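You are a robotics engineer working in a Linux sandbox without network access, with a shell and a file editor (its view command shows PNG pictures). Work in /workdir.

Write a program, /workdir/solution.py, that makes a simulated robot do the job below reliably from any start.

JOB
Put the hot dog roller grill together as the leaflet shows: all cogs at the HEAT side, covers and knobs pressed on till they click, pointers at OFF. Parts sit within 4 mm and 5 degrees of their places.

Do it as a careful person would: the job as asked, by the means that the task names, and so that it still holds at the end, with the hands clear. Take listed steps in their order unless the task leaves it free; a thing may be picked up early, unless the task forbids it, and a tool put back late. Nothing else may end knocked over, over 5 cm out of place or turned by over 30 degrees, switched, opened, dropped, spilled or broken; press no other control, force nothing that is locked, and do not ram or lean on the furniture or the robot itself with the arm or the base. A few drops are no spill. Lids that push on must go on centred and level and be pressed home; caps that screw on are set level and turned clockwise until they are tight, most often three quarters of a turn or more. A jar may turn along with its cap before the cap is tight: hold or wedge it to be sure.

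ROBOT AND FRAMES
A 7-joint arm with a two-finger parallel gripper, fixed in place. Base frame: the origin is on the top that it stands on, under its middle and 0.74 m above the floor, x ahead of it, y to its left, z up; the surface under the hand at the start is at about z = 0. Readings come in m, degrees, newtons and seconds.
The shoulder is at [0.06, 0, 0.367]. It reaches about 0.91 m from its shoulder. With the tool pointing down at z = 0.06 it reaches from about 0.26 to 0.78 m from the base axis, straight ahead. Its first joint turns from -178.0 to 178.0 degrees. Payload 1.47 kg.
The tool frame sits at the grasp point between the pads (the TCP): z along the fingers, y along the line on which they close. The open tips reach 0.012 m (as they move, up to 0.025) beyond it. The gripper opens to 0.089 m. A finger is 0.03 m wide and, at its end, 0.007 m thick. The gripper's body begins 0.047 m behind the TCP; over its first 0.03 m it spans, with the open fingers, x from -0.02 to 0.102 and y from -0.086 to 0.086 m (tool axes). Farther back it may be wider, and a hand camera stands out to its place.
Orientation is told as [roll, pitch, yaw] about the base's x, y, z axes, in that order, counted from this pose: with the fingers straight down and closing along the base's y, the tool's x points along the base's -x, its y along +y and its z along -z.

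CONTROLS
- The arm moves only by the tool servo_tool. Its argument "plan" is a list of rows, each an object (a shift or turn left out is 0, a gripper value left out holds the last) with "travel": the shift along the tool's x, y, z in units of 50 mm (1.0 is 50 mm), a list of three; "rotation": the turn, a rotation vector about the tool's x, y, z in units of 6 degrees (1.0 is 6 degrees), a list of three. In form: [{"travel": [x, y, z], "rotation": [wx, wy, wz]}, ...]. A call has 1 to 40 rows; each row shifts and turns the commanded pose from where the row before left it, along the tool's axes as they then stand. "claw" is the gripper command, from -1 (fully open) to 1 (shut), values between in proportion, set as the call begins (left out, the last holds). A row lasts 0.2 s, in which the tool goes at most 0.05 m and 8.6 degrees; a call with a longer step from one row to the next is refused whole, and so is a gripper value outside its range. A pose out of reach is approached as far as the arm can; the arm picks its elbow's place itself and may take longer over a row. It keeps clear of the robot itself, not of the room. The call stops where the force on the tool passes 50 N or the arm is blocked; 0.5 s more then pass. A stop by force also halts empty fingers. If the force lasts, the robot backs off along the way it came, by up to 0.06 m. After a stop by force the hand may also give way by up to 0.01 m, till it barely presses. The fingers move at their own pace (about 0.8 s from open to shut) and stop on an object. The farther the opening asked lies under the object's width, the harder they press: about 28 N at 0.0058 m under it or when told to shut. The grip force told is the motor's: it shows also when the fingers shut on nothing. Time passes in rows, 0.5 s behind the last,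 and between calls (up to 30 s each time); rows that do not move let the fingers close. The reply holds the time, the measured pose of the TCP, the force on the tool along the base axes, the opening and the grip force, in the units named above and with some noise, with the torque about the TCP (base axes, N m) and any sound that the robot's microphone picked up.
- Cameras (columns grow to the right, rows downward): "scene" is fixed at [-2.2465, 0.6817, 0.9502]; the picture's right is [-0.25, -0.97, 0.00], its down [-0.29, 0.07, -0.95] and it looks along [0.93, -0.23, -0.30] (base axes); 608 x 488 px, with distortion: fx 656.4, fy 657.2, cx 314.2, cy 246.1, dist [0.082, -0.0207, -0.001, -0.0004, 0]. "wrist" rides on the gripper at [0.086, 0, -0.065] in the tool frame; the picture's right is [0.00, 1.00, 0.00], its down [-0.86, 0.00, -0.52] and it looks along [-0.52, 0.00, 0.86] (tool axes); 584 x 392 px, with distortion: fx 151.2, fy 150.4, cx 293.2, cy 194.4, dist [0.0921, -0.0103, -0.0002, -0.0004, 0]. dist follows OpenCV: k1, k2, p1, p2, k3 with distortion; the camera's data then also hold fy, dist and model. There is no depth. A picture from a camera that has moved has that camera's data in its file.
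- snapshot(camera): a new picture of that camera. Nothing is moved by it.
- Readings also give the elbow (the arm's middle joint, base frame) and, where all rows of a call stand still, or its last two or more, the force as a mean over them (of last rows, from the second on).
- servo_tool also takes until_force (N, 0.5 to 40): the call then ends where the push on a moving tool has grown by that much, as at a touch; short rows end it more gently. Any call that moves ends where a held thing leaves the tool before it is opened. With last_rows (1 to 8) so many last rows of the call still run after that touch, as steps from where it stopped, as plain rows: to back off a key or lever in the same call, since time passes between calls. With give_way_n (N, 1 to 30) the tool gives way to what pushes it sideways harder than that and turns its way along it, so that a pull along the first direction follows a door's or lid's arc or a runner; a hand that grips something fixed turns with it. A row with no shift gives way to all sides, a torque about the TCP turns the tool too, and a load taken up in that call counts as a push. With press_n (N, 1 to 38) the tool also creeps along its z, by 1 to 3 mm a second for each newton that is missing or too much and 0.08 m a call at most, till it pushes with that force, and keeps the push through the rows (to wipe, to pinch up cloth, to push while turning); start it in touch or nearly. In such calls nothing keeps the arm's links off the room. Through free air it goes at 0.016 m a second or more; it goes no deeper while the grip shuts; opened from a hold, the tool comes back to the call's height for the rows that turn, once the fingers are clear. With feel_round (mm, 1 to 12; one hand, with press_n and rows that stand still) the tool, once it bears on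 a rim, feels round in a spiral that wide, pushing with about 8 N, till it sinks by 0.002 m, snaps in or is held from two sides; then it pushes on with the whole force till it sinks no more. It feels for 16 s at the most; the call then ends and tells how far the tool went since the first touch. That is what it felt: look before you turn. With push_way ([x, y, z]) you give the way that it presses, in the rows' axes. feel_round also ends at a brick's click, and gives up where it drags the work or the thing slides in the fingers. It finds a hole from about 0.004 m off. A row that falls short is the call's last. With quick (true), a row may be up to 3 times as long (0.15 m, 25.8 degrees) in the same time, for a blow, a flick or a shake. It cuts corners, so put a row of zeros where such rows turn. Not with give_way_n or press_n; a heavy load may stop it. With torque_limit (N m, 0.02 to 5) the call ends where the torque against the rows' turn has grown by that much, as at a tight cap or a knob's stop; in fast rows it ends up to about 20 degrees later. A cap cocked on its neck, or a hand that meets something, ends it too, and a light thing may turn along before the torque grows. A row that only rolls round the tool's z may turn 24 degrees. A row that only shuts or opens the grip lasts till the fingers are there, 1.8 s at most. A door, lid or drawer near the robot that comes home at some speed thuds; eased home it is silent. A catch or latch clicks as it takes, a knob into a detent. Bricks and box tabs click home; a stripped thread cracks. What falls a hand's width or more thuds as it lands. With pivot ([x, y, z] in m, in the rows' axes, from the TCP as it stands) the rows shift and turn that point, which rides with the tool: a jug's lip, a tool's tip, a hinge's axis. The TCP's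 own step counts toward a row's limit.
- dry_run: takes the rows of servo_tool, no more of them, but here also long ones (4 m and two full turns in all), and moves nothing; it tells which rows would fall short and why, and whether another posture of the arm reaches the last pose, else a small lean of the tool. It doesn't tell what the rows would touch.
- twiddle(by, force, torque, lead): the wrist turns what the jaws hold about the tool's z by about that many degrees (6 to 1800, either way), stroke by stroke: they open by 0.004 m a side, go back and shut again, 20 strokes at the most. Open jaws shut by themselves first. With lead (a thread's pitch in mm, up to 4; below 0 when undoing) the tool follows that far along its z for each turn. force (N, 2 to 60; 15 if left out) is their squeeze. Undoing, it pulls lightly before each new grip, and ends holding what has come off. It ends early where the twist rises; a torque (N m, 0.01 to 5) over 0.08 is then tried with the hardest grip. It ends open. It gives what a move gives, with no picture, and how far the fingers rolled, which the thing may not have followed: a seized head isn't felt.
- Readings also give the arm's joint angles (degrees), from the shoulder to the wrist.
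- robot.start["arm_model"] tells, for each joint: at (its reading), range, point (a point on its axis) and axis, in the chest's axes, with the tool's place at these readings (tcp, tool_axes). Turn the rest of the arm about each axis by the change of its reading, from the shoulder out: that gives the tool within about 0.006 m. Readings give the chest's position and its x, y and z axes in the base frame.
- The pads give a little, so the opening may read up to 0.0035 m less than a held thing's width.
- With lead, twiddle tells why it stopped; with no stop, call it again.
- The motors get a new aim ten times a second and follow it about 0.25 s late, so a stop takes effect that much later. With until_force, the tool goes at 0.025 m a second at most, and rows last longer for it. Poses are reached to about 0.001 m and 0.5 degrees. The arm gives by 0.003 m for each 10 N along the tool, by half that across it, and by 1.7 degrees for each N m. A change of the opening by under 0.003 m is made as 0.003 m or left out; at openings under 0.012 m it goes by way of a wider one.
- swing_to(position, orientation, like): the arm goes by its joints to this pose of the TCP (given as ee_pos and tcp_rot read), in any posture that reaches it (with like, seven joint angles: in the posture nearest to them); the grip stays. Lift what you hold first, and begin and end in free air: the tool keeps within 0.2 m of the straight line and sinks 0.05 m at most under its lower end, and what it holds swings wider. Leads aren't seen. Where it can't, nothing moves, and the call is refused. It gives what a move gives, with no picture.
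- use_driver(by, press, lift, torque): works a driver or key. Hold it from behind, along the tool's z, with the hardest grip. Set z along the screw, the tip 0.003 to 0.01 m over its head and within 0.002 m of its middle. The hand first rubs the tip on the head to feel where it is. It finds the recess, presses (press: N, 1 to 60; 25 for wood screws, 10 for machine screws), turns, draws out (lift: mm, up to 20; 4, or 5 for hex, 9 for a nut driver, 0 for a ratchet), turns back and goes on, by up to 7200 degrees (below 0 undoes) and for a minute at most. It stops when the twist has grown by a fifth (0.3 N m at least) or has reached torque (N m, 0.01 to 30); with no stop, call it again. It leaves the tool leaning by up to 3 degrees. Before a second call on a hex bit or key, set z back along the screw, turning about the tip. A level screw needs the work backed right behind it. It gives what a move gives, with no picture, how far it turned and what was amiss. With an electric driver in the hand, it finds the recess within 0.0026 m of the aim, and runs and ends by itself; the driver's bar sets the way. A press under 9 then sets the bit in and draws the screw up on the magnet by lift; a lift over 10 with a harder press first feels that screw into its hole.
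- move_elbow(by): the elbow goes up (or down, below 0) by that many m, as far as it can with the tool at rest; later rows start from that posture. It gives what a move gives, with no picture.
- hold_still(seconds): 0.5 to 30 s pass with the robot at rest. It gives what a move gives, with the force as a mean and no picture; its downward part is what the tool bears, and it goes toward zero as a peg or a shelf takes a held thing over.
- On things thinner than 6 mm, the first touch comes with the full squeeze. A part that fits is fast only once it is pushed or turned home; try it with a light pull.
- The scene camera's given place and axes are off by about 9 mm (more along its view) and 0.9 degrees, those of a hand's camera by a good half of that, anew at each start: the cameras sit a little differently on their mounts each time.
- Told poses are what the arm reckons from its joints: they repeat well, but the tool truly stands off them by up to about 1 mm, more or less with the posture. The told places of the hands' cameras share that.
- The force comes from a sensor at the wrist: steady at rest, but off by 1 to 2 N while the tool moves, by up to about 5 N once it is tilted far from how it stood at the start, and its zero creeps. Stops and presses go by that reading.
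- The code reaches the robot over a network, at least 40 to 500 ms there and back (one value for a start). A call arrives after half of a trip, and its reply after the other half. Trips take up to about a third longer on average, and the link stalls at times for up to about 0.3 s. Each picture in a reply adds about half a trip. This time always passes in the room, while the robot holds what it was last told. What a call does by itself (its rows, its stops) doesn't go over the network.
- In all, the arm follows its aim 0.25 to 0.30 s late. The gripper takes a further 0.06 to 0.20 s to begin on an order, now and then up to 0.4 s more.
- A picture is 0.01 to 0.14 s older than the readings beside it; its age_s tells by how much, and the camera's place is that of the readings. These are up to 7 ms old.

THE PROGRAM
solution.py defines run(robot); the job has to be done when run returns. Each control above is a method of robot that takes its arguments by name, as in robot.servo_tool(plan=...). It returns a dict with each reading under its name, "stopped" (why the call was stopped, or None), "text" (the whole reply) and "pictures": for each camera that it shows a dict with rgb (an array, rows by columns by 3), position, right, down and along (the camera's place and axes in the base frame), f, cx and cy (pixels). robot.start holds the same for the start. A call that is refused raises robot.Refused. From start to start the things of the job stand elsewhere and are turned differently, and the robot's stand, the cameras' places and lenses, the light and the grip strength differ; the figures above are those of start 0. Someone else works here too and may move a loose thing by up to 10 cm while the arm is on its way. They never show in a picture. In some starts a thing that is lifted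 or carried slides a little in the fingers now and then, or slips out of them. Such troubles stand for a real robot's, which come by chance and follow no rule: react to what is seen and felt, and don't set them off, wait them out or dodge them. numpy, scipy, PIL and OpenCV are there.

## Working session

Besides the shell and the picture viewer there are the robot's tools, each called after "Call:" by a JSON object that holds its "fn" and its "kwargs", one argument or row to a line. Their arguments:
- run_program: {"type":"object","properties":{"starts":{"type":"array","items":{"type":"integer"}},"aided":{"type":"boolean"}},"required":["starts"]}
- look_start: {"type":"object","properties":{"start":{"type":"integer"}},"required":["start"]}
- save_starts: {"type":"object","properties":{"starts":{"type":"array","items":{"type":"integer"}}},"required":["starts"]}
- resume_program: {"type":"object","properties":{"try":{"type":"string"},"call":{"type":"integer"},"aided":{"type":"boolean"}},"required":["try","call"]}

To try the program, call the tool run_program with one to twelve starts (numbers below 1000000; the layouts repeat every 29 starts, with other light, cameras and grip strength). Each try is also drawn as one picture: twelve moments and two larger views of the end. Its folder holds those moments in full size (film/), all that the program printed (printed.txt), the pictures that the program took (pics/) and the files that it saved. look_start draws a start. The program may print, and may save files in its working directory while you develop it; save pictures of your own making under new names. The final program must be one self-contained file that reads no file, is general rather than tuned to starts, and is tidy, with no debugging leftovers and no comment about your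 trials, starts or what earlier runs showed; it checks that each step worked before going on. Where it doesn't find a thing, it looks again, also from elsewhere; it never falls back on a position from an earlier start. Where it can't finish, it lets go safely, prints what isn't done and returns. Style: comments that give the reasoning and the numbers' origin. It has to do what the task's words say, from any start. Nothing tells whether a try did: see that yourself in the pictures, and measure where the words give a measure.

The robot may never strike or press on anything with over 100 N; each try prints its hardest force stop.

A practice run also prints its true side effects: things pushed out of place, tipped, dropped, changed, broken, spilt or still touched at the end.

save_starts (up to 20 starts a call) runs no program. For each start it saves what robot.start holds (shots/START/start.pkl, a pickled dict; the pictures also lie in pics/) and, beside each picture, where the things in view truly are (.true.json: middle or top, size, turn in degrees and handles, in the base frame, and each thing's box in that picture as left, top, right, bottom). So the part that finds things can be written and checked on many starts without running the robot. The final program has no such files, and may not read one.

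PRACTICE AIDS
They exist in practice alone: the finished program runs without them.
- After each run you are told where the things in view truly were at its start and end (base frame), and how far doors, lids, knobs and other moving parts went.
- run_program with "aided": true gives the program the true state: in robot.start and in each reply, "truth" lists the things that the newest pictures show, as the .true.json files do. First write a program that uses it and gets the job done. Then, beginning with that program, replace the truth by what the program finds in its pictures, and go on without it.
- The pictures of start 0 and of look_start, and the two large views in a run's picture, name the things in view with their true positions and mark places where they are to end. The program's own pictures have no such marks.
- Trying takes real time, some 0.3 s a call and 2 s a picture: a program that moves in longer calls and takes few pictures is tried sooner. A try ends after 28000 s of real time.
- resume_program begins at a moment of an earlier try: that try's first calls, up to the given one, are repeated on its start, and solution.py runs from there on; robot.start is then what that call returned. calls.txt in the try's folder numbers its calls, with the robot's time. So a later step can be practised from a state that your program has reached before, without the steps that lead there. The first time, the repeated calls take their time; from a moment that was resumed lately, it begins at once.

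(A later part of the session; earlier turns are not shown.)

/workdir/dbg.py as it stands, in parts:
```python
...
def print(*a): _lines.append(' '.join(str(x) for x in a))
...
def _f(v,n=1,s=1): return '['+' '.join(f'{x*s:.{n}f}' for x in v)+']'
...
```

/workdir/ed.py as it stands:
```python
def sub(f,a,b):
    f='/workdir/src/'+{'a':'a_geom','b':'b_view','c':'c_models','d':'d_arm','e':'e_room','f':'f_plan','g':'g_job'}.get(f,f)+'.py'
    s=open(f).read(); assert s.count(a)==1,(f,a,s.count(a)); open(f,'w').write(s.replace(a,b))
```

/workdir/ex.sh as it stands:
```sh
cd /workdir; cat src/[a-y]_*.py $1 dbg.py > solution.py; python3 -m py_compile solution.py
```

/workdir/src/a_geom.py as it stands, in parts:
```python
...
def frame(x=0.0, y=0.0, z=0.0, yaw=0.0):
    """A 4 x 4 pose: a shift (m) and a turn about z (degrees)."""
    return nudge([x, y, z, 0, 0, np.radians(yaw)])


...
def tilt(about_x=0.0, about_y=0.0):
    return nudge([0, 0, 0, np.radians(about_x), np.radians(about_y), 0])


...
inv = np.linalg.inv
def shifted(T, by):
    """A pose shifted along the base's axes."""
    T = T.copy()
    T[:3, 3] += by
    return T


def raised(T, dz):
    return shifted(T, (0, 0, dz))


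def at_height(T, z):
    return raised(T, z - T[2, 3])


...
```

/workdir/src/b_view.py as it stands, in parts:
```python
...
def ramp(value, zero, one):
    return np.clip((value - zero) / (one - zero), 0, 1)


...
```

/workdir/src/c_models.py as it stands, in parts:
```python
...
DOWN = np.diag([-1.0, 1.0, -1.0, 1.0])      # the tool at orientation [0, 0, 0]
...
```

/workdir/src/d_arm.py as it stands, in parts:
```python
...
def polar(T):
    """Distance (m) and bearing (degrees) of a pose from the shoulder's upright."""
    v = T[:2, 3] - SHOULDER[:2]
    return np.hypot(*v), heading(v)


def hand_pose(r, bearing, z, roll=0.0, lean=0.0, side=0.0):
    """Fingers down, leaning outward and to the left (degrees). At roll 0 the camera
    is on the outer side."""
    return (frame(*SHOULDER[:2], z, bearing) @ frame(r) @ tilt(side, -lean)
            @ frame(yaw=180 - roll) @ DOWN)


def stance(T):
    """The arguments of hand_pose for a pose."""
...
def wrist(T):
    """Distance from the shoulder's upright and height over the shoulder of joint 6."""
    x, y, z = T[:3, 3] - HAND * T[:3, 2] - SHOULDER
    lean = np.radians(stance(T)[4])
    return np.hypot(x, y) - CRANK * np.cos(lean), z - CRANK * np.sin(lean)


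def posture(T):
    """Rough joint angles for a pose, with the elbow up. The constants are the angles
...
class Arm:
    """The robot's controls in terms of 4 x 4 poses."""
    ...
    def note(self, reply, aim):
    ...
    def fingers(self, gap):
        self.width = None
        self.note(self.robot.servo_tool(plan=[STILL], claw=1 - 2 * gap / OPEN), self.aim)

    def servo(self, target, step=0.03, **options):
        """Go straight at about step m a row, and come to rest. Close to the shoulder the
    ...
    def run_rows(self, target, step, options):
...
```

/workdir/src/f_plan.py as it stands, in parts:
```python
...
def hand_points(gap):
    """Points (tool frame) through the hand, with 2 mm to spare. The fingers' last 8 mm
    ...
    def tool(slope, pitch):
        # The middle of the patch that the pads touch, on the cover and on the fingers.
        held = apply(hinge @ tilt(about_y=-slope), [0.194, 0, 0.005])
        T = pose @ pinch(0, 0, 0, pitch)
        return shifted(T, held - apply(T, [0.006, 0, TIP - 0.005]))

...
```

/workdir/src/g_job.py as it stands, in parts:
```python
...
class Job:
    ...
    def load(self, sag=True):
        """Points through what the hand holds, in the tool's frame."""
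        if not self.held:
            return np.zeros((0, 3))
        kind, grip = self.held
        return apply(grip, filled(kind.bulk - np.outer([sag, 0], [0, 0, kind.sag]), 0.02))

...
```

```bash
cd /workdir && grep RES runs/037*/trace.txt; grep -o "row [0-9]*: [^\"]*" runs/037*/trace.txt | sed 's/row [0-9]*: //; s/; short.*//' | sort | uniq -c
```

```text
RES r0.112 lean-17 q3 -60: [-38 -52 169 -32 61] | ok z165 r112 q[-60 -42 181 -34 74] | ok z135 r112 q[-60 -63 181 -53 73] | ok z85 r113 q[-42 -85 179 -69 54] | ok z130 r113 q[-58 -65 181 -55 72] | ok z175 r113 q[-71 -53 178 -43 85] || out ok z194 r193 q[-54 -61 163 -41 77]
RES r0.112 lean-17 q3 -35: [-31 -33 170 -19 56] | ok z164 r112 q[-60 -42 181 -34 74] | ok z135 r112 q[-60 -64 181 -53 73] | ok z85 r113 q[-42 -86 180 -69 54] | ok z130 r113 q[-59 -65 181 -54 72] | ok z175 r113 q[-70 -53 179 -43 85] || out ok z195 r193 q[-54 -61 163 -41 77]
RES r0.112 lean-17 q3 0: [-27 -1 170 -0 54] | ok z165 r111 q[-60 -42 181 -34 74] | ok z135 r112 q[-60 -64 181 -53 73] | ok z85 r112 q[-42 -86 180 -68 54] | ok z130 r112 q[-59 -66 181 -55 72] | ok z175 r112 q[-70 -53 179 -42 85] || out ok z195 r192 q[-54 -61 163 -41 77]
RES r0.112 lean-17 q3 35: [-32 38 170 23 57] | ok z165 r112 q[-60 -42 181 -34 74] | ok z135 r112 q[-60 -64 181 -53 73] | ok z86 r113 q[-43 -85 180 -68 54] | ok z130 r112 q[-59 -66 181 -55 72] | ok z174 r113 q[-71 -54 179 -43 85] || out ok z195 r193 q[-54 -61 163 -41 77]
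RES r0.112 lean-17 q3 60: [-38 51 169 32 61] | ok z165 r112 q[-60 -42 181 -34 74] | ok z135 r112 q[-60 -64 181 -53 73] | ok z85 r112 q[-42 -85 180 -68 54] | ok z130 r113 q[-59 -66 181 -55 72] | ok z175 r113 q[-71 -54 179 -43 86] || out ok z195 r192 q[-54 -61 163 -41 77]
RES r0.128 lean-17 q3 -60: [-33 -53 166 -30 59] | ok z165 r128 q[-54 -44 178 -34 70] | ok z135 r128 q[-44 -50 180 -39 59] | ok z85 r129 q[-20 -62 180 -40 34] | ok z130 r129 q[-41 -51 180 -39 57] | ok z175 r129 q[-56 -43 177 -33 73] || out ok z195 r209 q[-37 -49 162 -28 66]
RES r0.128 lean-17 q3 -35: [-26 -33 167 -16 54] | ok z165 r128 q[-48 -28 179 -21 65] | ok z135 r128 q[-38 -30 181 -24 53] | ok z85 r129 q[-15 -42 181 -26 30] | ok z130 r128 q[-38 -38 181 -29 52] | ok z175 r129 q[-52 -32 178 -24 69] || out ok z195 r208 q[-31 -37 163 -19 62]
RES r0.128 lean-17 q3 0: [-23 -1 167 -0 52] | ok z165 r128 q[-44 -1 180 -1 62] | ok z134 r128 q[-37 -28 181 -22 52] | ok z86 r129 q[-16 -43 181 -27 31] | ok z130 r128 q[-37 -37 181 -29 52] | ok z174 r129 q[-52 -33 178 -25 69] || out ok z195 r209 q[-31 -36 163 -19 62]
RES r0.128 lean-17 q3 35: [-26 35 167 18 54] | ok z165 r128 q[-45 6 180 5 62] | ok z134 r128 q[-37 -28 181 -22 52] | ok z85 r129 q[-15 -44 181 -27 30] | ok z130 r129 q[-37 -37 181 -29 52] | ok z175 r128 q[-51 -32 178 -24 69] || out ok z195 r208 q[-31 -36 163 -19 62]
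RES r0.128 lean-17 q3 60: [-33 52 166 30 58] | ok z165 r128 q[-45 8 180 6 62] | ok z135 r128 q[-37 -28 181 -22 52] | ok z85 r129 q[-15 -43 181 -26 30] | ok z130 r129 q[-37 -38 181 -29 52] | ok z174 r129 q[-51 -32 178 -24 69] || out ok z194 r209 q[-31 -37 163 -19 62]
RES r0.165 lean-8 q3 -60: [-33 -52 166 -34 50] | ok z165 r165 q[-54 -44 179 -39 62] | ok z135 r165 q[-43 -49 180 -44 50] | ok z84 r165 q[-16 -60 180 -46 23] | ok z129 r166 q[-41 -51 180 -45 48] | ok z174 r165 q[-56 -43 178 -38 65] || out ok z194 r246 q[-37 -50 163 -32 57]
RES r0.165 lean-8 q3 -35: [-26 -33 168 -20 45] | ok z165 r165 q[-48 -28 180 -25 56] | ok z135 r165 q[-39 -38 181 -34 46] | ok z84 r165 q[-14 -48 181 -37 20] | ok z129 r165 q[-38 -41 181 -37 44] | ok z174 r165 q[-54 -36 179 -32 62] || out ok z194 r246 q[-33 -41 163 -25 54]
RES r0.165 lean-8 q3 0: [-23 -1 168 -0 42] | ok z165 r165 q[-45 -1 181 -1 52] | ok z135 r165 q[-39 -38 181 -34 46] | ok z85 r165 q[-14 -48 181 -37 21] | ok z129 r164 q[-38 -41 181 -37 44] | ok z174 r165 q[-53 -36 178 -32 62] || out ok z195 r246 q[-33 -42 163 -26 54]
RES r0.165 lean-8 q3 35: [-26 35 168 22 45] | ok z165 r165 q[-46 9 181 8 53] | ok z135 r165 q[-40 -38 181 -34 46] | ok z84 r166 q[-14 -47 181 -36 20] | ok z129 r165 q[-38 -42 181 -38 44] | ok z174 r165 q[-53 -36 179 -31 62] || out ok z194 r246 q[-33 -41 163 -26 54]
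RES r0.165 lean-8 q3 60: [-33 52 166 34 50] | ok z165 r165 q[-45 5 181 5 52] | ok z135 r165 q[-39 -38 181 -34 46] | ok z84 r166 q[-14 -48 181 -37 21] | ok z130 r165 q[-38 -42 181 -38 44] | ok z174 r165 q[-53 -36 179 -32 62] || out ok z194 r246 q[-33 -41 163 -26 54]
RES r0.2 lean0 q3 -60: [-30 -52 166 -38 40] | ok z165 r200 q[-50 -44 179 -43 51] | ok z135 r200 q[-39 -50 180 -49 39] | ok z85 r200 q[-9 -57 179 -51 10] | ok z130 r200 q[-36 -51 180 -51 37] | ok z175 r201 q[-54 -43 178 -42 55] || out ok z195 r280 q[-35 -49 163 -36 47]
RES r0.2 lean0 q3 -35: [-24 -33 168 -22 34] | ok z164 r201 q[-45 -28 180 -28 44] | ok z135 r200 q[-35 -37 181 -38 34] | ok z85 r200 q[-8 -39 180 -40 8] | ok z130 r200 q[-33 -38 181 -39 32] | ok z175 r200 q[-50 -34 179 -33 50] || out ok z195 r280 q[-30 -39 164 -27 44]
RES r0.2 lean0 q3 0: [-21 -0 168 -1 32] | ok z165 r200 q[-43 -14 181 -14 42] | ok z135 r200 q[-35 -36 181 -37 34] | ok z85 r200 q[-8 -39 180 -40 8] | ok z130 r200 q[-33 -38 181 -40 32] | ok z175 r200 q[-50 -34 179 -33 51] || out ok z195 r280 q[-30 -37 164 -26 44]
RES r0.2 lean0 q3 35: [-24 32 168 22 34] | ok z165 r201 q[-43 -15 181 -16 42] | ok z135 r200 q[-35 -37 181 -38 34] | ok z85 r200 q[-8 -39 180 -40 8] | ok z130 r200 q[-32 -37 181 -38 32] | ok z175 r200 q[-50 -34 179 -33 51] || out ok z195 r280 q[-30 -38 164 -26 44]
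RES r0.2 lean0 q3 60: [-30 52 166 38 39] | ok z165 r200 q[-43 -15 181 -15 42] | ok z135 r200 q[-35 -37 181 -37 34] | ok z85 r200 q[-8 -39 180 -39 8] | ok z130 r200 q[-32 -38 181 -39 32] | ok z175 r200 q[-50 -34 179 -33 50] || out ok z195 r280 q[-30 -39 164 -27 44]
```

```bash
cd /workdir && cat > e11.py <<'E'

def run(robot):
    arm=Arm(robot); arm.servo(at_height(arm.aim,0.35)); arm.fingers(0.04)
    def go(T,step):
        arm.run_rows(T,step,{})
        bad=[v for k,v in arm.state.items() if k.startswith('out of reach')]
        if bad: arm.aim=arm.tool
        return ('X' if bad else 'ok')+f' z{arm.tool[2,3]*1000:.0f} q'+_f(arm.state['joint angles'][1:4],0)
    def swing(T,q3):
        like=posture(T); like[2]=q3; like[0]-=0.7*q3; like[4]=0.8*q3; like[6]-=0.5*q3
        angles=Rotation.from_matrix((T@DOWN)[:3,:3]).as_euler('xyz',degrees=True)
        arm.note(robot.swing_to(position=T[:3,3].tolist(),like=like.tolist(),orientation=angles.tolist()),T)
    b=-15
    for out in (0.106,0.115,0.126):
      for roll in (-50,-22,22,50):
        P=lambda r,z: hand_pose(r,b,z,roll)@tilt(about_y=17)
        if stance(P(0.2,0.1))[4]>0: P=lambda r,z: hand_pose(r,b,z,roll)@tilt(about_y=-17)
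        r=min(np.arange(0.08,0.25,0.001),key=lambda r:abs(wrist(P(r,0.1))[0]-out))
        for q3 in (-45,0):
            try:
                swing(hand_pose(0.3,b,0.25,0,0),0)
                swing(P(r+0.08,0.165),q3); s=f'RES out{out} r{r:.3f} roll{roll} side{stance(P(r,0.1))[5]:.0f} q3 {q3}: '+_f(arm.state['joint angles'][1:4],0)
                for z,step in ((0.165,0.03),(0.135,0.005),(0.085,0.002),(0.13,0.01),(0.175,0.03)):
                    s+=' | '+go(P(r,z),step)
                    if 'X' in s: break
                ax=frame(*arm.aim[:3,3],b); 
                s+=' || lean '+go(raised(ax@tilt(about_y=10)@inv(ax)@arm.aim,0.02),0.01)
                s+=' out '+go(shifted(arm.aim,ax[:3,0]*0.06),0.02)
                print(s)
            except (Trouble,robot.Refused) as e: print('RES',r,roll,q3,e)
E
sh ex.sh e11.py
```

```text
(no output)
```

Call:
{"fn": "run_program", "kwargs": {
  "starts": [130],
  "aided": true
}}

```text
start 130: the program ran to its end; ended at 499 s after 208 calls; force stops 0; side effects: none; picture: runs/038_start130/film.png
truly, at the start (base frame, m): roller grill middle [0.299, 0.235, 0.055], turned -88.0 degrees; drip pan middle [0.213, -0.033, 0.009], turned -88.0 degrees; roller middle [0.201, 0.637, 0.024], turned 19.0 degrees; roller middle [0.217, 0.591, 0.024], turned -161.0 degrees; roller middle [0.232, 0.548, 0.024], turned 19.0 degrees; roller middle [0.247, 0.503, 0.024], turned 19.0 degrees; roller middle [0.262, 0.458, 0.024], turned -161.0 degrees; bearing cover middle [0.387, -0.087, 0.008], turned -173.0 degrees; control knob middle [0.246, -0.16, 0.01], turned -155.0 degrees; bearing cover middle [0.451, -0.078, 0.008], turned -3.0 degrees; grill leaflet middle [0.596, 0.191, 0.133], turned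 -88.0 degrees
truly, at the end (base frame, m): roller grill middle [0.299, 0.235, 0.055], turned -88.0 degrees; drip pan middle [0.213, -0.033, 0.009], turned -88.0 degrees; roller middle [0.201, 0.637, 0.024], turned 19.0 degrees; roller middle [0.217, 0.591, 0.024], turned -161.0 degrees; roller middle [0.232, 0.548, 0.024], turned 19.0 degrees; roller middle [0.247, 0.503, 0.024], turned 19.0 degrees; roller middle [0.262, 0.458, 0.024], turned -161.0 degrees; bearing cover middle [0.387, -0.087, 0.008], turned -173.0 degrees; control knob middle [0.246, -0.16, 0.01], turned -155.0 degrees; bearing cover middle [0.451, -0.078, 0.008], turned -3.0 degrees; grill leaflet middle [0.596, 0.191, 0.133], turned -88.0 degrees
```

```bash
cd /workdir && grep RES runs/038*/trace.txt; grep -o "row [0-9]*: [^\"]*" runs/038*/trace.txt | sed 's/row [0-9]*: //; s/; short.*//' | sort | uniq -c
```

```text
RES out0.106 r0.126 roll-50 side-13 q3 -45: [-28 -30 168] | ok z165 q[-61 -42 181] | ok z135 q[-61 -62 181] | ok z86 q[-50 -86 179] | ok z130 q[-62 -66 181] | ok z175 q[-73 -53 178] || lean ok z195 q[-64 -56 170] out ok z195 q[-54 -66 159]
RES out0.106 r0.126 roll-50 side-13 q3 0: [-26 11 170] | ok z164 q[-61 -42 181] | ok z135 q[-61 -62 181] | ok z85 q[-50 -86 179] | ok z130 q[-62 -66 181] | ok z175 q[-73 -53 178] || lean ok z195 q[-64 -56 170] out ok z195 q[-54 -65 160]
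RES out0.106 r0.110 roll-22 side-6 q3 -45: [-30 -36 169] | ok z165 q[-64 -46 181] | X z165 q[-64 -46 181] || lean ok z185 q[-53 -49 172] out ok z185 q[-38 -57 162]
RES out0.106 r0.110 roll-22 side-6 q3 0: [-26 6 170] | X z164 q[-47 -4 181] || lean ok z185 q[-35 -5 172] out ok z185 q[-19 -6 161]
RES out0.106 r0.110 roll22 side6 q3 -45: [-40 -56 168] | ok z165 q[-70 -55 181] | ok z135 q[-109 -91 178] | ok z124 q[-98 -92 179] | ok z130 q[-98 -89 180] | X z144 q[-98 -83 179] || lean X z144 q[-98 -83 179] out ok z144 q[-95 -85 167]
RES out0.106 r0.110 roll22 side6 q3 0: [-26 -6 170] | ok z165 q[-70 -55 181] | X z156 q[-72 -62 181] || lean ok z176 q[-62 -62 172] out ok z176 q[-52 -71 162]
RES out0.106 r0.126 roll50 side13 q3 -45: [-35 -51 169] | ok z165 q[-72 -60 181] | ok z134 q[-73 -78 181] | ok z85 q[-63 -99 179] | ok z130 q[-72 -79 181] | ok z175 q[-81 -65 179] || lean ok z195 q[-72 -64 170] out ok z195 q[-63 -71 160]
RES out0.106 r0.126 roll50 side13 q3 0: [-25 -11 170] | ok z165 q[-72 -60 181] | ok z135 q[-73 -78 181] | ok z85 q[-62 -99 179] | ok z130 q[-71 -79 181] | ok z175 q[-82 -65 179] || lean ok z195 q[-72 -64 170] out ok z195 q[-63 -71 160]
RES out0.115 r0.135 roll-50 side-13 q3 -45: [-26 -31 167] | ok z165 q[-51 -24 181] | ok z135 q[-46 -46 181] | ok z85 q[-22 -63 180] | ok z130 q[-46 -52 181] | ok z175 q[-60 -42 179] || lean ok z195 q[-51 -46 170] out ok z195 q[-37 -55 160]
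RES out0.115 r0.135 roll-50 side-13 q3 0: [-23 11 168] | ok z165 q[-50 -24 181] | ok z135 q[-46 -46 181] | ok z85 q[-22 -64 180] | ok z130 q[-46 -52 180] | ok z176 q[-60 -42 178] || lean ok z195 q[-51 -46 170] out ok z195 q[-37 -55 160]
RES out0.115 r0.119 roll-22 side-6 q3 -45: [-28 -37 167] | ok z165 q[-53 -30 181] | ok z135 q[-51 -54 181] | ok z84 q[-30 -76 180] | ok z130 q[-51 -58 181] | ok z175 q[-65 -48 178] || lean ok z195 q[-55 -52 170] out ok z195 q[-42 -61 159]
RES out0.115 r0.119 roll-22 side-6 q3 0: [-24 5 168] | ok z165 q[-53 -29 181] | ok z135 q[-51 -54 181] | ok z85 q[-31 -76 180] | ok z130 q[-52 -60 181] | ok z175 q[-64 -48 178] || lean ok z195 q[-55 -51 170] out ok z195 q[-42 -61 159]
RES out0.115 r0.119 roll22 side6 q3 -45: [-37 -57 166] | ok z165 q[-60 -47 180] | ok z135 q[-56 -62 181] | ok z85 q[-36 -83 180] | ok z130 q[-54 -64 181] | ok z175 q[-68 -53 179] || lean ok z195 q[-57 -54 170] out ok z195 q[-44 -63 160]
RES out0.115 r0.119 roll22 side6 q3 0: [-23 -5 168] | ok z165 q[-57 -39 181] | ok z135 q[-56 -62 181] | ok z85 q[-36 -84 180] | ok z130 q[-55 -64 181] | ok z175 q[-68 -53 179] || lean ok z195 q[-57 -54 170] out ok z195 q[-44 -63 160]
RES out0.115 r0.135 roll50 side13 q3 -45: [-39 -61 167] | ok z165 q[-61 -51 181] | ok z135 q[-57 -66 181] | ok z85 q[-36 -88 180] | ok z130 q[-54 -68 181] | ok z175 q[-68 -56 179] || lean ok z195 q[-58 -56 170] out ok z195 q[-46 -64 160]
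RES out0.115 r0.135 roll50 side13 q3 0: [-23 -12 168] | ok z165 q[-59 -47 181] | ok z135 q[-57 -66 181] | ok z85 q[-36 -89 180] | ok z130 q[-54 -68 181] | ok z175 q[-68 -56 179] || lean ok z195 q[-59 -56 170] out ok z195 q[-46 -64 160]
RES out0.126 r0.146 roll-50 side-13 q3 -45: [-23 -32 165] | ok z165 q[-46 -25 179] | ok z135 q[-36 -28 181] | ok z85 q[-12 -30 180] | ok z130 q[-34 -29 180] | ok z175 q[-49 -25 178] || lean ok z195 q[-39 -28 169] out ok z194 q[-23 -32 159]
RES out0.126 r0.146 roll-50 side-13 q3 0: [-21 11 166] | ok z164 q[-44 10 180] | ok z135 q[-35 -18 181] | ok z85 q[-12 -21 180] | ok z129 q[-33 -22 181] | ok z175 q[-48 -19 179] || lean ok z195 q[-37 -22 170] out ok z195 q[-22 -25 159]
RES out0.126 r0.130 roll-22 side-6 q3 -45: [-25 -37 165] | ok z165 q[-49 -30 179] | ok z135 q[-39 -33 181] | ok z85 q[-15 -37 181] | ok z130 q[-37 -35 181] | ok z175 q[-52 -30 178] || lean ok z195 q[-40 -32 169] out ok z195 q[-24 -38 159]
RES out0.126 r0.130 roll-22 side-6 q3 0: [-21 7 166] | ok z165 q[-45 7 180] | ok z135 q[-37 -28 181] | ok z85 q[-14 -38 181] | ok z130 q[-37 -35 181] | ok z174 q[-51 -30 178] || lean ok z195 q[-40 -32 169] out ok z195 q[-24 -36 159]
RES out0.126 r0.130 roll22 side6 q3 -45: [-35 -59 164] | ok z165 q[-57 -49 178] | ok z135 q[-47 -54 180] | ok z86 q[-23 -70 180] | ok z130 q[-44 -56 180] | ok z175 q[-59 -47 178] || lean ok z195 q[-48 -48 169] out ok z195 q[-34 -56 159]
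RES out0.126 r0.130 roll22 side6 q3 0: [-20 -4 166] | ok z165 q[-45 -4 180] | ok z135 q[-41 -40 181] | ok z85 q[-18 -57 181] | ok z130 q[-40 -47 181] | ok z175 q[-55 -40 178] || lean ok z195 q[-44 -41 169] out ok z195 q[-28 -48 159]
RES out0.126 r0.146 roll50 side13 q3 -45: [-36 -62 165] | ok z164 q[-56 -52 179] | ok z135 q[-46 -58 180] | ok z85 q[-23 -75 180] | ok z130 q[-44 -59 180] | ok z175 q[-59 -50 178] || lean ok z196 q[-50 -50 169] out ok z195 q[-35 -58 159]
RES out0.126 r0.146 roll50 side13 q3 0: [-21 -13 166] | ok z165 q[-45 -12 181] | ok z135 q[-35 18 181] | ok z132 q[-34 18 181] | ok z131 q[-33 18 181] | X z148 q[-40 19 181] || lean ok z169 q[-31 21 172] out ok z168 q[-16 24 161]
      6 the arm would meet the robot's body
```

```bash
cd /workdir && tail -12 runs/038*/trace.txt | cut -c1-300; python3 - <<'E'
import pickle,glob
L=pickle.load(open(glob.glob('/workdir/runs/038*/log.pkl')[0],'rb'))
for n,k,o in L[-6:-3]: print(n,o['text'][:900],'\n')
E
```

```text
RES out0.126 r0.146 roll50 side13 q3 -45: [-36 -62 165] | ok z164 q[-56 -52 179] | ok z135 q[-46 -58 180] | ok z85 q[-23 -75 180] | ok z130 q[-44 -59 180] | ok z175 q[-59 -50 178] || lean ok z196 q[-50 -50 169] out ok z195 q[-35 -58 159]
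  #200 swing  t480 [350.5 -77.5 250.3] [0.0 0.1 165.1] F[-0.6 -0.3 -0.5] M[0.05 -0.08 0.00] g40.0 q[-15 -28 -0 157 -0 51 0]  
  #201 swing  t482 [278.0 -58.2 164.5] [0.2 -16.9 114.6] F[-0.6 -0.3 -0.2] M[0.05 -0.08 -0.03] g40.0 q[-12 -21 -13 166 9 47 35]  
  #202 servo plan=5 t484 [201.1 -37.5 164.7] [0.1 -16.8 114.8] F[-0.5 0.0 -0.5] M[0.01 -0.07 -0.01] g40.0 q[-20 -45 -12 181 2 57 36]  
  #203 servo plan=8 t487 [201.3 -37.9 134.6] [0.1 -16.9 114.8] F[-0.5 -0.3 -0.4] M[0.05 -0.06 -0.03] g40.0 q[-39 -35 18 181 28 49 18]  
  #204 servo plan=27 t493 [201.3 -38.1 132.3] [0.1 -16.8 114.8] F[-0.5 -0.1 -0.5] M[0.04 -0.06 -0.03] g40.0 q[-39 -34 18 181 28 48 18]  
  #205 servo plan=3 t494 [201.6 -38.0 131.2] [0.1 -16.8 114.8] F[-0.5 -0.3 -0.4] M[0.06 -0.06 -0.03] g40.0 q[-39 -33 18 181 28 48 18]  
  #206 servo plan=4 t495 [201.1 -38.0 148.3] [0.1 -16.7 114.8] F[-0.8 -0.1 -0.7] M[0.06 -0.09 -0.04] g40.0 q[-41 -40 19 181 27 55 18]  {'out of reach, approached as far as the arm can': "row 1 (row 1: the arm would meet the robot's body; short by 0.006 m and 0.0 degrees)"}
  #207 servo plan=4 t497 [201.3 -38.0 168.7] [8.6 -23.3 112.3] F[-0.4 -0.3 -0.4] M[0.06 -0.04 -0.03] g40.0 q[-45 -31 21 172 20 64 24]  
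  #208 servo plan=6 t499 [259.1 -53.3 168.1] [8.6 -23.3 112.3] F[-0.6 -0.3 -0.2] M[0.04 -0.08 -0.04] g40.0 q[-46 -16 24 161 18 59 28]  
RES out0.126 r0.146 roll50 side13 q3 0: [-21 -13 166] | ok z165 q[-45 -12 181] | ok z135 q[-35 18 181] | ok z132 q[-34 18 181] | ok z131 q[-33 18 181] | X z148 q[-40 19 181] || lean ok z169 q[-31 21 172] out ok z168 q[-16 24 161]
cpu 1.50516166
servo_tool time_s: 486.6
ee_pos: [0.2013, -0.0379, 0.1346]
tcp_rot: [0.1, -16.9, 114.8]
force: [-0.5, -0.3, -0.4]
mean force: [-0.38, -0.23, -0.57]
moment: [0.05, -0.06, -0.03]
finger_gap: 0.04
grasp_force: 0.2
joint angles: [-39.3, -34.6, 18.0, 181.1, 27.7, 49.4, 18.2]
elbow: [-0.027, 0.092, 0.6359]
joints allow a turn about the tool's z of: [20.0, -190.0]
chest position: [-0.0, -0.0001, 0.367]
chest axes: [[1.0, 0.0, 0.0], [0.0, 1.0, 0.0], [0.0, 0.0, 1.0]] 

servo_tool time_s: 492.8
ee_pos: [0.2013, -0.0381, 0.1323]
tcp_rot: [0.1, -16.8, 114.8]
force: [-0.5, -0.1, -0.5]
mean force: [-0.54, -0.17, -0.42]
moment: [0.04, -0.06, -0.03]
finger_gap: 0.04
grasp_force: 0.0
joint angles: [-39.2, -33.7, 18.0, 181.2, 28.0, 48.3, 18.1]
elbow: [-0.0241, 0.0891, 0.6379]
joints allow a turn about the tool's z of: [0.0, -190.0]
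chest position: [-0.0, -0.0001, 0.367]
chest axes: [[1.0, 0.0, 0.0], [0.0, 1.0, 0.0], [0.0, 0.0, 1.0]] 

servo_tool time_s: 494.2
ee_pos: [0.2016, -0.038, 0.1312]
tcp_rot: [0.1, -16.8, 114.8]
force: [-0.5, -0.3, -0.4]
mean force: [-0.46, -0.2, -0.37]
moment: [0.06, -0.06, -0.03]
finger_gap: 0.04
grasp_force: 0.0
joint angles: [-39.1, -33.3, 18.1, 181.2, 28.1, 47.9, 18.0]
elbow: [-0.0218, 0.088, 0.6391]
joints allow a turn about the tool's z of: [0.0, -190.0]
chest position: [-0.0, -0.0001, 0.367]
chest axes: [[1.0, 0.0, 0.0], [0.0, 1.0, 0.0], [0.0, 0.0, 1.0]] 
```

```bash
cd /workdir && python3 - <<'E'
from ed import sub
sub('d','''    def swing(self, target):
        """Go by the joints. Servo moves let the elbow drift; low over the work it is
        brought back by only 15 degrees a time, so that the hand keeps its way."""
        like = posture(target)
        if min(target[2, 3], self.aim[2, 3]) < 0.28:
            drift = self.state['joint angles'] - posture(self.aim)
''','''    def swing(self, target, swivel=0):
        """Go by the joints. Servo moves let the elbow drift; low over the work it is
        brought back by only 15 degrees a time, so that the hand keeps its way."""
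        like = posture(target, swivel)
        if min(target[2, 3], self.aim[2, 3]) < 0.28:
            drift = self.state['joint angles'] - posture(self.aim, swivel)
''')
sub('d','''        under 1 cm, or half of that with a part. Swings can't fold the arm as tightly as
        the servo does."""
''','''        under 1 cm, or half of that with a part. Swings can't fold the arm as tightly as
        the servo does, and that folds it furthest with the elbow out to the right."""
''')
sub('d','''                if posture(pose)[3] < 176:
                    self.swing(pose)
                    continue
            except self.robot.Refused:
                pass
            self.servo(pose)
''','''                if not is_folded(pose):
                    self.swing(pose)
                    continue
                for _ in range(4):
                    if self.state['joint angles'][2] > -35 and not is_folded(self.aim):
                        self.swing(self.aim, swivel=-50)
            except self.robot.Refused:
                pass
            self.servo(pose)

    def unfold(self):
        """Going straight up from close to the shoulder can jam the arm. A lean of 10 degrees
        takes the wrist 4 cm further out, and a rise of 2 cm keeps the camera at its height."""
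        if is_folded(self.aim) and self.aim[2, 3] < 0.2:
            axes = frame(*self.aim[:3, 3], polar(self.aim)[1])
            self.servo(raised(axes @ tilt(about_y=10) @ inv(axes) @ self.aim, 0.02), 0.01)
''')
sub('d','''def posture(T):
    """Rough joint angles for a pose, with the elbow up. The constants are the angles
    between the links and the joints' zeros."""''','''def posture(T, swivel=0):
    """Rough joint angles for a pose, with the elbow up, or swivelled to the left by some degrees.
    The constants are the angles between the links and the joints' zeros, and how much the other
    joints make up for a swivel."""''')
sub('d','''    return np.array([bearing, upper - 10.2, 0, bend + 22.9, 0, 167.2 - lean - upper - bend, roll])
''','''    return np.array([bearing - 0.7 * swivel, upper - 10.2, swivel, bend + 22.9, 0.7 * swivel,
                     167.2 - lean - upper - bend, roll - 0.45 * swivel])


def is_folded(T):
    """Whether the elbow is within 5 degrees of its stop."""
    return posture(T)[3] > 176
''')
sub('f','''    # Margins in cm to the stretched arm, and to the folded one (found by dry runs).
    margins = 100 * np.array([0.643 - np.hypot(out, up), out - 0.105])
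    # Folded that tightly, the elbow goes out to the side, which uses up some of the roll.
    if abs(roll) > (160 if np.hypot(out, up) > 0.14 else 110) or margins.min() < 0:
        return np.inf
    return 2 * (roll / 160) ** 4 + np.hypot(lean, 1.5 * side) / 10 + np.sum(np.maximum(2.5 - margins, 0) ** 2) / 2
''','''    # The wrist gets from 0.134 to 0.649 m from the shoulder; with the elbow out to the side,
    # which uses up some of the roll, to 0.105. From a low pose it has to rise past the shoulder.
    far, near = np.hypot(out, up), np.hypot(out, max(up, 0))
    if abs(roll) > (160 if near > 0.14 else 110) or far > 0.643 or out < 0.105:
        return np.inf
    return (2 * (roll / 160) ** 4 + np.hypot(lean, 1.5 * side) / 10
            + 3 * ramp(far, 0.618, 0.643) ** 2 + 14 * ramp(near, 0.145, 0.105) ** 2)
''')
sub('g','''        self.arm.servo(raised(self.arm.aim, 0.045), 0.01)

    def park''','''        self.arm.servo(raised(self.arm.aim, 0.045), 0.01)
        self.arm.unfold()

    def park''')
sub('g','''        hand = hand_points(round(arm.gap, 3))
        start =''','''        hand = hand_points(round(arm.gap, 3))
        arm.unfold()
        start =''')
E
for s in 136 138 142 143; do echo "--- $s"; grep -n -m1 -B24 -A3 "roller: it is not in its place" runs/036_start$s/trace.txt | cut -c1-220; done
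```

```text
--- 136
177-  #124 servo plan=1 claw=1.0 t281 [175.5 325.3 31.0] [0.1 0.1 -132.7] F[0.3 0.0 -0.2] M[-0.03 -0.01 0.00] g22.4 q[70 24 0 152 -2 4 25]  
178-  #125 servo plan=7 t283 [175.6 325.5 51.5] [0.0 0.1 -132.7] F[-0.1 0.9 -1.4] M[-0.13 -0.01 -0.01] g22.4 q[70 19 1 153 -2 8 25]  
179-  #126 snap
180-  grip [-7.  0.  0.] [ 0.  0. -0.] 0.0 TRUE[19.4 -0.2 -10.0] yaw-0.3 tilt11
181-  route [(0.35, 70, 146), (0.35, 41, 146), (0.35, 41, 154), (0.35, 38, 154), (0.33, 6, 154)]
182-  #127 servo plan=7 t287 [175.4 324.9 145.6] [0.1 0.1 -132.7] F[0.2 0.4 -1.1] M[-0.05 0.04 -0.01] g22.4 q[68 -2 2 155 0 27 23]  
183-  #128 swing  t289 [323.9 228.3 145.1] [-0.3 0.1 -162.4] F[0.3 0.9 -1.1] M[-0.13 0.04 -0.01] g22.4 q[52 -1 -11 154 0 27 23]  
184-  #129 servo plan=3 t290 [323.5 229.5 154.3] [0.1 -0.1 -162.3] F[0.7 0.6 -1.1] M[-0.08 0.10 0.00] g22.4 q[52 -3 -11 153 -1 29 24]  
185-  #130 swing  t292 [335.8 215.9 154.4] [0.1 -0.1 -165.1] F[0.0 0.5 -1.1] M[-0.07 0.00 0.00] g22.4 q[50 -3 -12 153 -1 30 24]  
186-  #131 swing  t294 [374.4 125.6 154.2] [-0.2 0.0 168.3] F[0.4 0.6 -1.0] M[-0.10 0.05 0.00] g22.4 q[25 -5 -4 156 -0 29 34]  
187-  #132 swing  t296 [385.5 32.3 154.2] [0.2 -0.1 141.6] F[0.1 0.6 -1.5] M[-0.11 0.03 0.00] g22.4 q[6 -6 0 158 -0 29 44]  
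188-  #133 servo plan=5 until=8 t298 [385.6 32.8 140.4] [0.1 -0.1 141.7] F[0.1 0.6 -1.1] M[-0.10 0.03 0.00] g22.4 q[6 -4 0 158 -0 26 44]  
189-  #134 snap
190-  grip [-7.  0.  0.] [-0.  0. -0.] 0.0 TRUE[19.6 -0.1 -10.1] yaw0.3 tilt11
191-  local grill [-0.6  0.1  0.4] -0.05 0.92 226
192-  #135 servo plan=3 t300 [385.9 32.7 138.0] [0.1 -0.1 141.7] F[0.2 0.7 -1.3] M[-0.12 0.04 0.00] g22.4 q[6 -3 0 158 -0 25 44]  
193-  #136 servo plan=22 until=6 give_=2 t304 [385.8 33.2 111.1] [0.0 1.5 141.5] F[0.3 0.7 -1.4] M[-0.12 0.04 -0.02] g21.9 q[6 3 -0 159 -4 17 48] stopped in row 16: TOUCH 
194-  touch at [0.3 0.3 7.2] 1.5
195-  #137 servo plan=1 claw=0.37 t306 [386.0 33.2 111.3] [0.0 1.6 141.5] F[0.0 0.3 0.6] M[-0.10 -0.01 -0.02] g27.5 q[6 2 -0 159 -4 17 48]  
196-  #138 servo plan=7 t309 [385.5 33.8 156.0] [0.0 1.6 141.5] F[-0.2 0.5 -0.2] M[-0.08 -0.03 -0.02] g27.5 q[6 -8 -0 159 -2 28 47]  
197-  #139 servo plan=3 t310 [385.8 33.4 174.7] [0.0 1.6 141.5] F[-0.2 0.0 0.1] M[-0.01 -0.02 -0.02] g27.5 q[6 -11 -0 158 -2 32 47]  
198-  #140 servo plan=3 t312 [385.8 33.4 174.6] [0.0 1.6 141.5] F[0.0 0.3 0.1] M[-0.04 0.01 -0.01] g27.5 q[6 -11 -0 158 -2 32 47]  
199-  #141 snap
200-  local grill [-0.4  0.   0.3] 0.01 0.95 314
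201:Trouble with the roller: it is not in its place.
202-== roller 4
203-  #142 swing  t315 [353.6 19.0 280.3] [0.1 0.0 -176.1] F[0.3 0.8 0.0] M[-0.13 0.05 -0.02] g27.5 q[4 -32 -0 154 -0 58 0]  
204-  #143 servo plan=3 t317 [353.9 19.0 280.2] [0.2 -0.1 -176.2] F[0.5 0.9 0.0] M[-0.14 0.08 -0.02] g27.5 q[4 -32 -0 154 -0 58 0]  
--- 138
198-  #136 servo plan=1 claw=1.0 t294 [325.8 109.3 31.3] [-0.2 0.1 179.7] F[-0.5 -0.7 0.3] M[-0.04 -0.04 0.00] g22.4 q[22 20 0 163 -0 -3 23]  
199-  #137 servo plan=7 t296 [325.7 109.1 51.5] [-0.2 0.1 179.7] F[0.1 0.2 -1.1] M[-0.03 0.00 0.01] g22.4 q[22 14 0 164 -0 2 22]  
200-  #138 snap
201-  grip [-7.  0.  0.] [0. 0. 0.] 0.0 TRUE[19.3 0.1 -10.3] yaw0.3 tilt3
202-  route [(0.29, 22, 86), (0.28, 11, 86), (0.28, 11, 155), (0.25, -19, 155), (0.33, -33, 155)]
203-  #139 servo plan=4 t298 [325.9 109.0 85.9] [-0.2 0.1 179.7] F[-0.1 0.0 -1.2] M[0.00 -0.02 0.00] g22.4 q[21 4 1 166 0 10 22]  
204-  #140 swing  t300 [332.1 50.5 85.9] [-0.2 0.0 158.5] F[-0.3 -0.1 -1.3] M[0.02 -0.05 0.00] g22.4 q[16 3 -5 168 2 10 30]  
205-  #141 servo plan=6 t302 [332.1 50.6 154.2] [-0.1 0.0 158.6] F[0.2 0.0 -1.1] M[0.02 0.02 0.00] g22.4 q[10 -17 0 168 0 29 32]  
206-  #142 swing  t303 [296.2 -81.3 154.6] [0.0 0.0 105.6] F[0.3 0.1 -1.5] M[-0.01 0.05 0.00] g22.4 q[-19 -23 -0 173 -0 30 56]  
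207-  #143 swing  t305 [323.0 -126.4 154.5] [0.0 0.2 98.7] F[-0.4 0.4 -1.1] M[-0.07 -0.05 0.00] g22.4 q[-23 -14 -3 165 -2 29 57]  
208-  #144 swing  t306 [341.4 -180.6 154.8] [0.0 -0.2 91.5] F[0.2 0.0 -1.7] M[-0.01 0.03 0.01] g22.4 q[-27 -5 -6 156 -1 29 56]  
209-  #145 servo plan=5 until=8 t308 [341.4 -179.9 140.7] [0.0 -0.1 91.6] F[-0.1 0.3 -1.2] M[-0.06 -0.01 0.00] g22.4 q[-27 -3 -6 157 -0 26 56]  
210-  #146 snap
211-  grip [-7. -0.  0.] [0. 0. 0.] 0.0 TRUE[19.1 0.3 -10.1] yaw0.4 tilt3
212-  local grill [0.1 0.1 0.8] 0.05 0.98 248
213-  #147 servo plan=3 t310 [341.5 -180.1 138.3] [0.0 -0.1 91.6] F[0.0 0.2 -1.3] M[-0.03 -0.01 0.01] g22.4 q[-26 -2 -6 157 -0 25 56]  
214-  #148 servo plan=22 until=6 give_=2 t314 [342.2 -180.9 105.9] [-0.1 1.8 91.5] F[0.0 0.4 1.1] M[-0.13 0.00 0.05] g22.4 q[-25 5 -7 158 -3 16 59] stopped in row 19: TOUCH 
215-  touch at [0.  0.2 1.3] 1.8
216-  #149 servo plan=1 claw=0.37 t315 [341.6 -180.8 105.8] [0.0 1.7 91.4] F[-2.2 -0.1 0.3] M[-0.07 0.03 -0.01] g27.2 q[-25 5 -7 158 -3 17 59]  
217-  #150 servo plan=7 t317 [342.3 -180.7 151.5] [-0.2 1.8 91.4] F[0.2 0.2 0.2] M[-0.02 0.03 0.01] g27.5 q[-25 -5 -7 157 -4 27 60]  
218-  #151 servo plan=3 t320 [342.5 -181.6 174.8] [-0.1 1.7 91.4] F[0.1 0.6 0.2] M[-0.09 0.02 0.00] g27.5 q[-25 -10 -7 156 -5 32 60]  
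219-  #152 servo plan=3 t321 [342.6 -181.6 174.9] [-0.1 1.8 91.4] F[0.2 0.6 0.2] M[-0.08 0.03 0.01] g27.5 q[-25 -10 -7 156 -5 32 60]  
220-  #153 snap
221-  local grill [0.2 0.4 0.8] 0.05 0.97 312
222:Trouble with the roller: it is not in its place.
223-== roller 4
224-  #154 swing  t324 [312.0 -165.7 280.0] [0.2 0.0 146.7] F[0.0 0.1 -0.2] M[-0.01 0.00 0.00] g27.5 q[-32 -31 -1 153 -1 58 1]  
225-  #155 servo plan=3 t325 [312.0 -165.7 279.8] [0.2 -0.1 146.6] F[-0.1 0.0 -0.3] M[0.01 -0.02 0.00] g27.5 q[-32 -31 -1 153 -1 58 1]  
--- 142
172-  #121 servo plan=8 until=5 t232 [361.8 156.3 31.7] [0.0 0.0 162.0] F[0.4 0.9 0.5] M[-0.13 0.07 0.00] g35.6 q[27 23 0 153 -2 4 47]  
173-  #122 servo plan=1 claw=1.0 t234 [361.7 156.2 31.7] [0.0 0.0 162.0] F[0.3 0.8 0.9] M[-0.13 0.08 -0.02] g22.4 q[27 23 0 153 -2 4 47]  
174-  #123 servo plan=6 t235 [361.8 156.3 51.7] [0.0 0.0 162.0] F[0.3 0.8 -0.7] M[-0.12 0.02 0.00] g22.4 q[26 18 1 154 -2 8 46]  
175-  #124 snap
176-  grip [-7.  0.  0.] [0. 0. 0.] 0.0 TRUE[17.0 0.2 -9.5] yaw0.0 tilt2
177-  route [(0.34, 27, 86), (0.33, 1, 86), (0.33, 1, 155), (0.32, -39, 155)]
178-  #125 servo plan=4 t238 [362.1 156.7 86.4] [0.0 0.0 162.0] F[0.2 0.9 -0.7] M[-0.14 0.02 0.00] g22.4 q[26 10 1 155 -1 14 46]  
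179-  #126 swing  t240 [393.2 7.6 85.9] [-0.1 -0.2 136.2] F[0.3 1.0 -0.8] M[-0.15 0.04 0.00] g22.4 q[1 10 0 157 1 14 44]  
180-  #127 servo plan=6 t242 [392.7 8.5 155.0] [-0.1 -0.2 136.2] F[0.3 1.0 -0.8] M[-0.15 0.04 -0.01] g22.4 q[1 -6 0 157 0 29 45]  
181-  #128 swing  t244 [369.1 -106.5 155.7] [0.2 -0.1 116.0] F[0.2 1.1 -0.7] M[-0.18 0.03 -0.01] g22.4 q[-18 -7 -1 158 -0 29 45]  
182-  #129 swing  t245 [308.8 -203.5 155.0] [0.0 -0.1 96.3] F[0.3 0.9 -0.8] M[-0.14 0.04 0.00] g22.4 q[-40 -8 0 159 0 29 44]  
183-  #130 servo plan=5 until=8 t248 [309.4 -203.9 141.0] [-0.1 -0.1 96.4] F[0.3 0.9 -0.6] M[-0.14 0.04 0.00] g22.4 q[-39 -5 0 159 0 26 44]  
184-  #131 snap
185-  grip [-7.  0. -0.] [-0.  0.  0.] 0.0 TRUE[17.0 0.7 -9.2] yaw-0.4 tilt2
186-  local grill [-0.  -0.3  0.3] 0.0 0.98 231
187-  #132 servo plan=3 t249 [308.2 -204.1 138.6] [0.0 -0.1 96.4] F[0.3 0.9 -0.6] M[-0.15 0.05 0.00] g22.4 q[-39 -4 0 159 0 25 44]  
188-  #133 servo plan=22 until=6 give_=2 t253 [308.7 -204.2 111.7] [-0.1 1.2 96.1] F[-0.4 1.1 0.6] M[-0.14 0.06 0.08] g22.4 q[-39 2 -0 160 -3 17 47] stopped in row 17: TOUCH 
189-  touch at [0.4 0.1 7.2] 1.2
190-  #134 servo plan=1 claw=0.37 t255 [308.8 -204.5 112.1] [-0.1 1.2 96.1] F[0.5 0.9 0.6] M[-0.12 0.07 -0.01] g27.5 q[-39 2 -0 160 -3 17 47]  
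191-  #135 servo plan=7 t257 [308.5 -204.3 157.0] [-0.1 1.2 96.1] F[0.3 0.8 0.6] M[-0.11 0.06 -0.01] g27.5 q[-38 -9 -1 160 -2 28 46]  
192-  #136 servo plan=3 t258 [308.3 -204.0 175.2] [-0.1 1.2 96.1] F[0.4 0.8 0.6] M[-0.11 0.06 -0.01] g27.5 q[-38 -12 -1 159 -2 32 46]  
193-  #137 servo plan=3 t260 [308.3 -204.0 175.2] [-0.1 1.2 96.1] F[0.4 0.8 0.6] M[-0.11 0.06 -0.01] g27.5 q[-38 -12 -1 159 -2 32 46]  
194-  #138 snap
195-  local grill [-0.2  0.2  0.4] 0.01 1.0 265
196:Trouble with the roller: it is not in its place.
197-== roller 4
198-  #139 swing  t262 [277.5 -191.5 280.5] [0.0 0.0 138.8] F[0.5 0.7 0.5] M[-0.12 0.07 -0.01] g27.5 q[-40 -34 -1 155 -1 59 0]  
199-  #140 servo plan=3 t263 [277.6 -191.3 280.1] [0.0 -0.2 138.8] F[0.5 0.9 0.5] M[-0.13 0.07 -0.01] g27.5 q[-40 -34 -1 155 -1 59 0]  
--- 143
175-  #123 servo plan=8 until=5 t243 [278.8 49.6 32.1] [0.1 -0.1 153.9] F[-0.1 0.3 0.0] M[-0.04 -0.01 0.01] g36.0 q[12 18 0 173 0 -11 38]  
176-  #124 servo plan=1 claw=1.0 t244 [278.9 49.5 32.2] [0.1 -0.1 153.9] F[0.2 0.7 0.3] M[-0.05 -0.02 -0.02] g22.4 q[13 18 0 174 0 -11 38]  
177-  #125 servo plan=7 t246 [278.8 49.6 51.4] [0.1 -0.1 153.9] F[0.2 -0.1 -1.5] M[0.01 0.01 0.01] g22.4 q[13 10 0 175 1 -5 38]  
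178-  #126 snap
179-  grip [-7.  0.  0.] [-0. -0.  0.] 0.0 TRUE[21.2 0.4 -10.3] yaw0.1 tilt34
180-  route [(0.22, 13, 119), (0.23, 5, 119), (0.23, 5, 152), (0.25, -14, 152), (0.33, -41, 152)]
181-  #127 servo plan=6 t249 [278.1 49.5 118.7] [0.1 -0.1 153.9] F[0.3 0.2 -1.4] M[-0.02 0.04 0.01] g22.4 q[12 -18 0 178 1 20 38]  
182-  #128 servo plan=4 t250 [291.0 18.5 119.1] [0.3 0.2 145.7] F[-0.1 0.2 -1.3] M[-0.02 -0.01 0.01] g22.4 q[5 -16 -1 177 -2 20 40]  
183-  #129 servo plan=4 t252 [290.9 19.0 152.5] [0.3 0.1 145.7] F[0.2 0.1 -1.4] M[-0.01 0.01 0.01] g22.4 q[6 -28 -1 176 -1 32 40]  
184-  #130 swing  t253 [302.3 -61.8 152.7] [0.0 0.1 126.9] F[0.2 0.4 -1.4] M[-0.05 0.02 0.01] g22.4 q[-14 -23 0 173 -0 30 39]  
185-  #131 swing  t255 [306.2 -218.8 152.4] [0.1 0.0 88.3] F[0.1 0.3 -1.2] M[-0.04 0.01 0.01] g22.4 q[-40 -6 -2 157 -0 28 50]  
186-  #132 servo plan=5 until=8 t257 [306.6 -218.4 141.6] [0.1 -0.1 88.5] F[0.0 0.0 -1.2] M[-0.01 -0.01 0.01] g22.4 q[-40 -4 -2 158 -0 26 50]  
187-  #133 snap
188-  grip [-7.  0. -0.] [ 0. -0.  0.] 0.0 TRUE[21.6 -0.4 -10.1] yaw-0.5 tilt34
189-  local grill [-0.5  0.3  0.7] 0.0 0.96 202
190-  #134 servo plan=3 t258 [306.7 -217.5 140.0] [0.1 -0.1 88.5] F[0.1 -0.1 -1.2] M[0.02 0.00 0.01] g22.4 q[-40 -3 -2 158 -0 26 50]  
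191-  #135 servo plan=22 until=6 give_=2 t263 [306.8 -217.9 104.9] [0.0 2.7 87.7] F[0.0 0.2 -1.0] M[-0.01 0.04 0.01] g22.4 q[-38 4 -3 159 -7 15 58] stopped in row 22: TOUCH 
192-  touch at [ 0.2 -0.2 -0.5] 2.8
193-  #136 servo plan=1 claw=0.37 t264 [306.5 -218.1 105.0] [0.1 2.7 87.7] F[-2.4 -0.1 0.2] M[0.01 0.02 0.01] g27.2 q[-38 4 -3 159 -7 15 58]  
194-  #137 servo plan=7 t266 [307.1 -217.5 150.0] [0.0 2.7 87.7] F[0.1 0.2 0.0] M[-0.03 0.02 0.01] g27.5 q[-38 -6 -3 159 -6 26 56]  
195-  #138 servo plan=3 t268 [307.3 -217.8 175.4] [0.0 2.7 87.7] F[0.1 0.0 -0.2] M[0.00 0.01 0.01] g27.5 q[-38 -11 -3 158 -5 32 56]  
196-  #139 servo plan=3 t269 [307.2 -217.8 175.4] [0.0 2.7 87.7] F[0.0 -0.1 0.1] M[0.03 0.00 0.01] g27.5 q[-38 -11 -3 158 -5 32 56]  
197-  #140 snap
198-  local grill [-0.2  0.3  0.7] 0.02 0.91 316
199:Trouble with the roller: it is not in its place.
200-== roller 4
201-  #141 swing  t272 [277.1 -201.4 280.8] [-0.1 0.1 137.3] F[0.2 -0.1 -0.1] M[0.02 0.02 0.01] g27.5 q[-42 -32 -1 154 -0 58 0]  
202-  #142 servo plan=3 t273 [277.3 -201.1 280.3] [0.0 0.0 137.2] F[0.2 0.0 -0.1] M[0.02 0.03 0.02] g27.5 q[-42 -32 -1 154 -0 58 0]  
```

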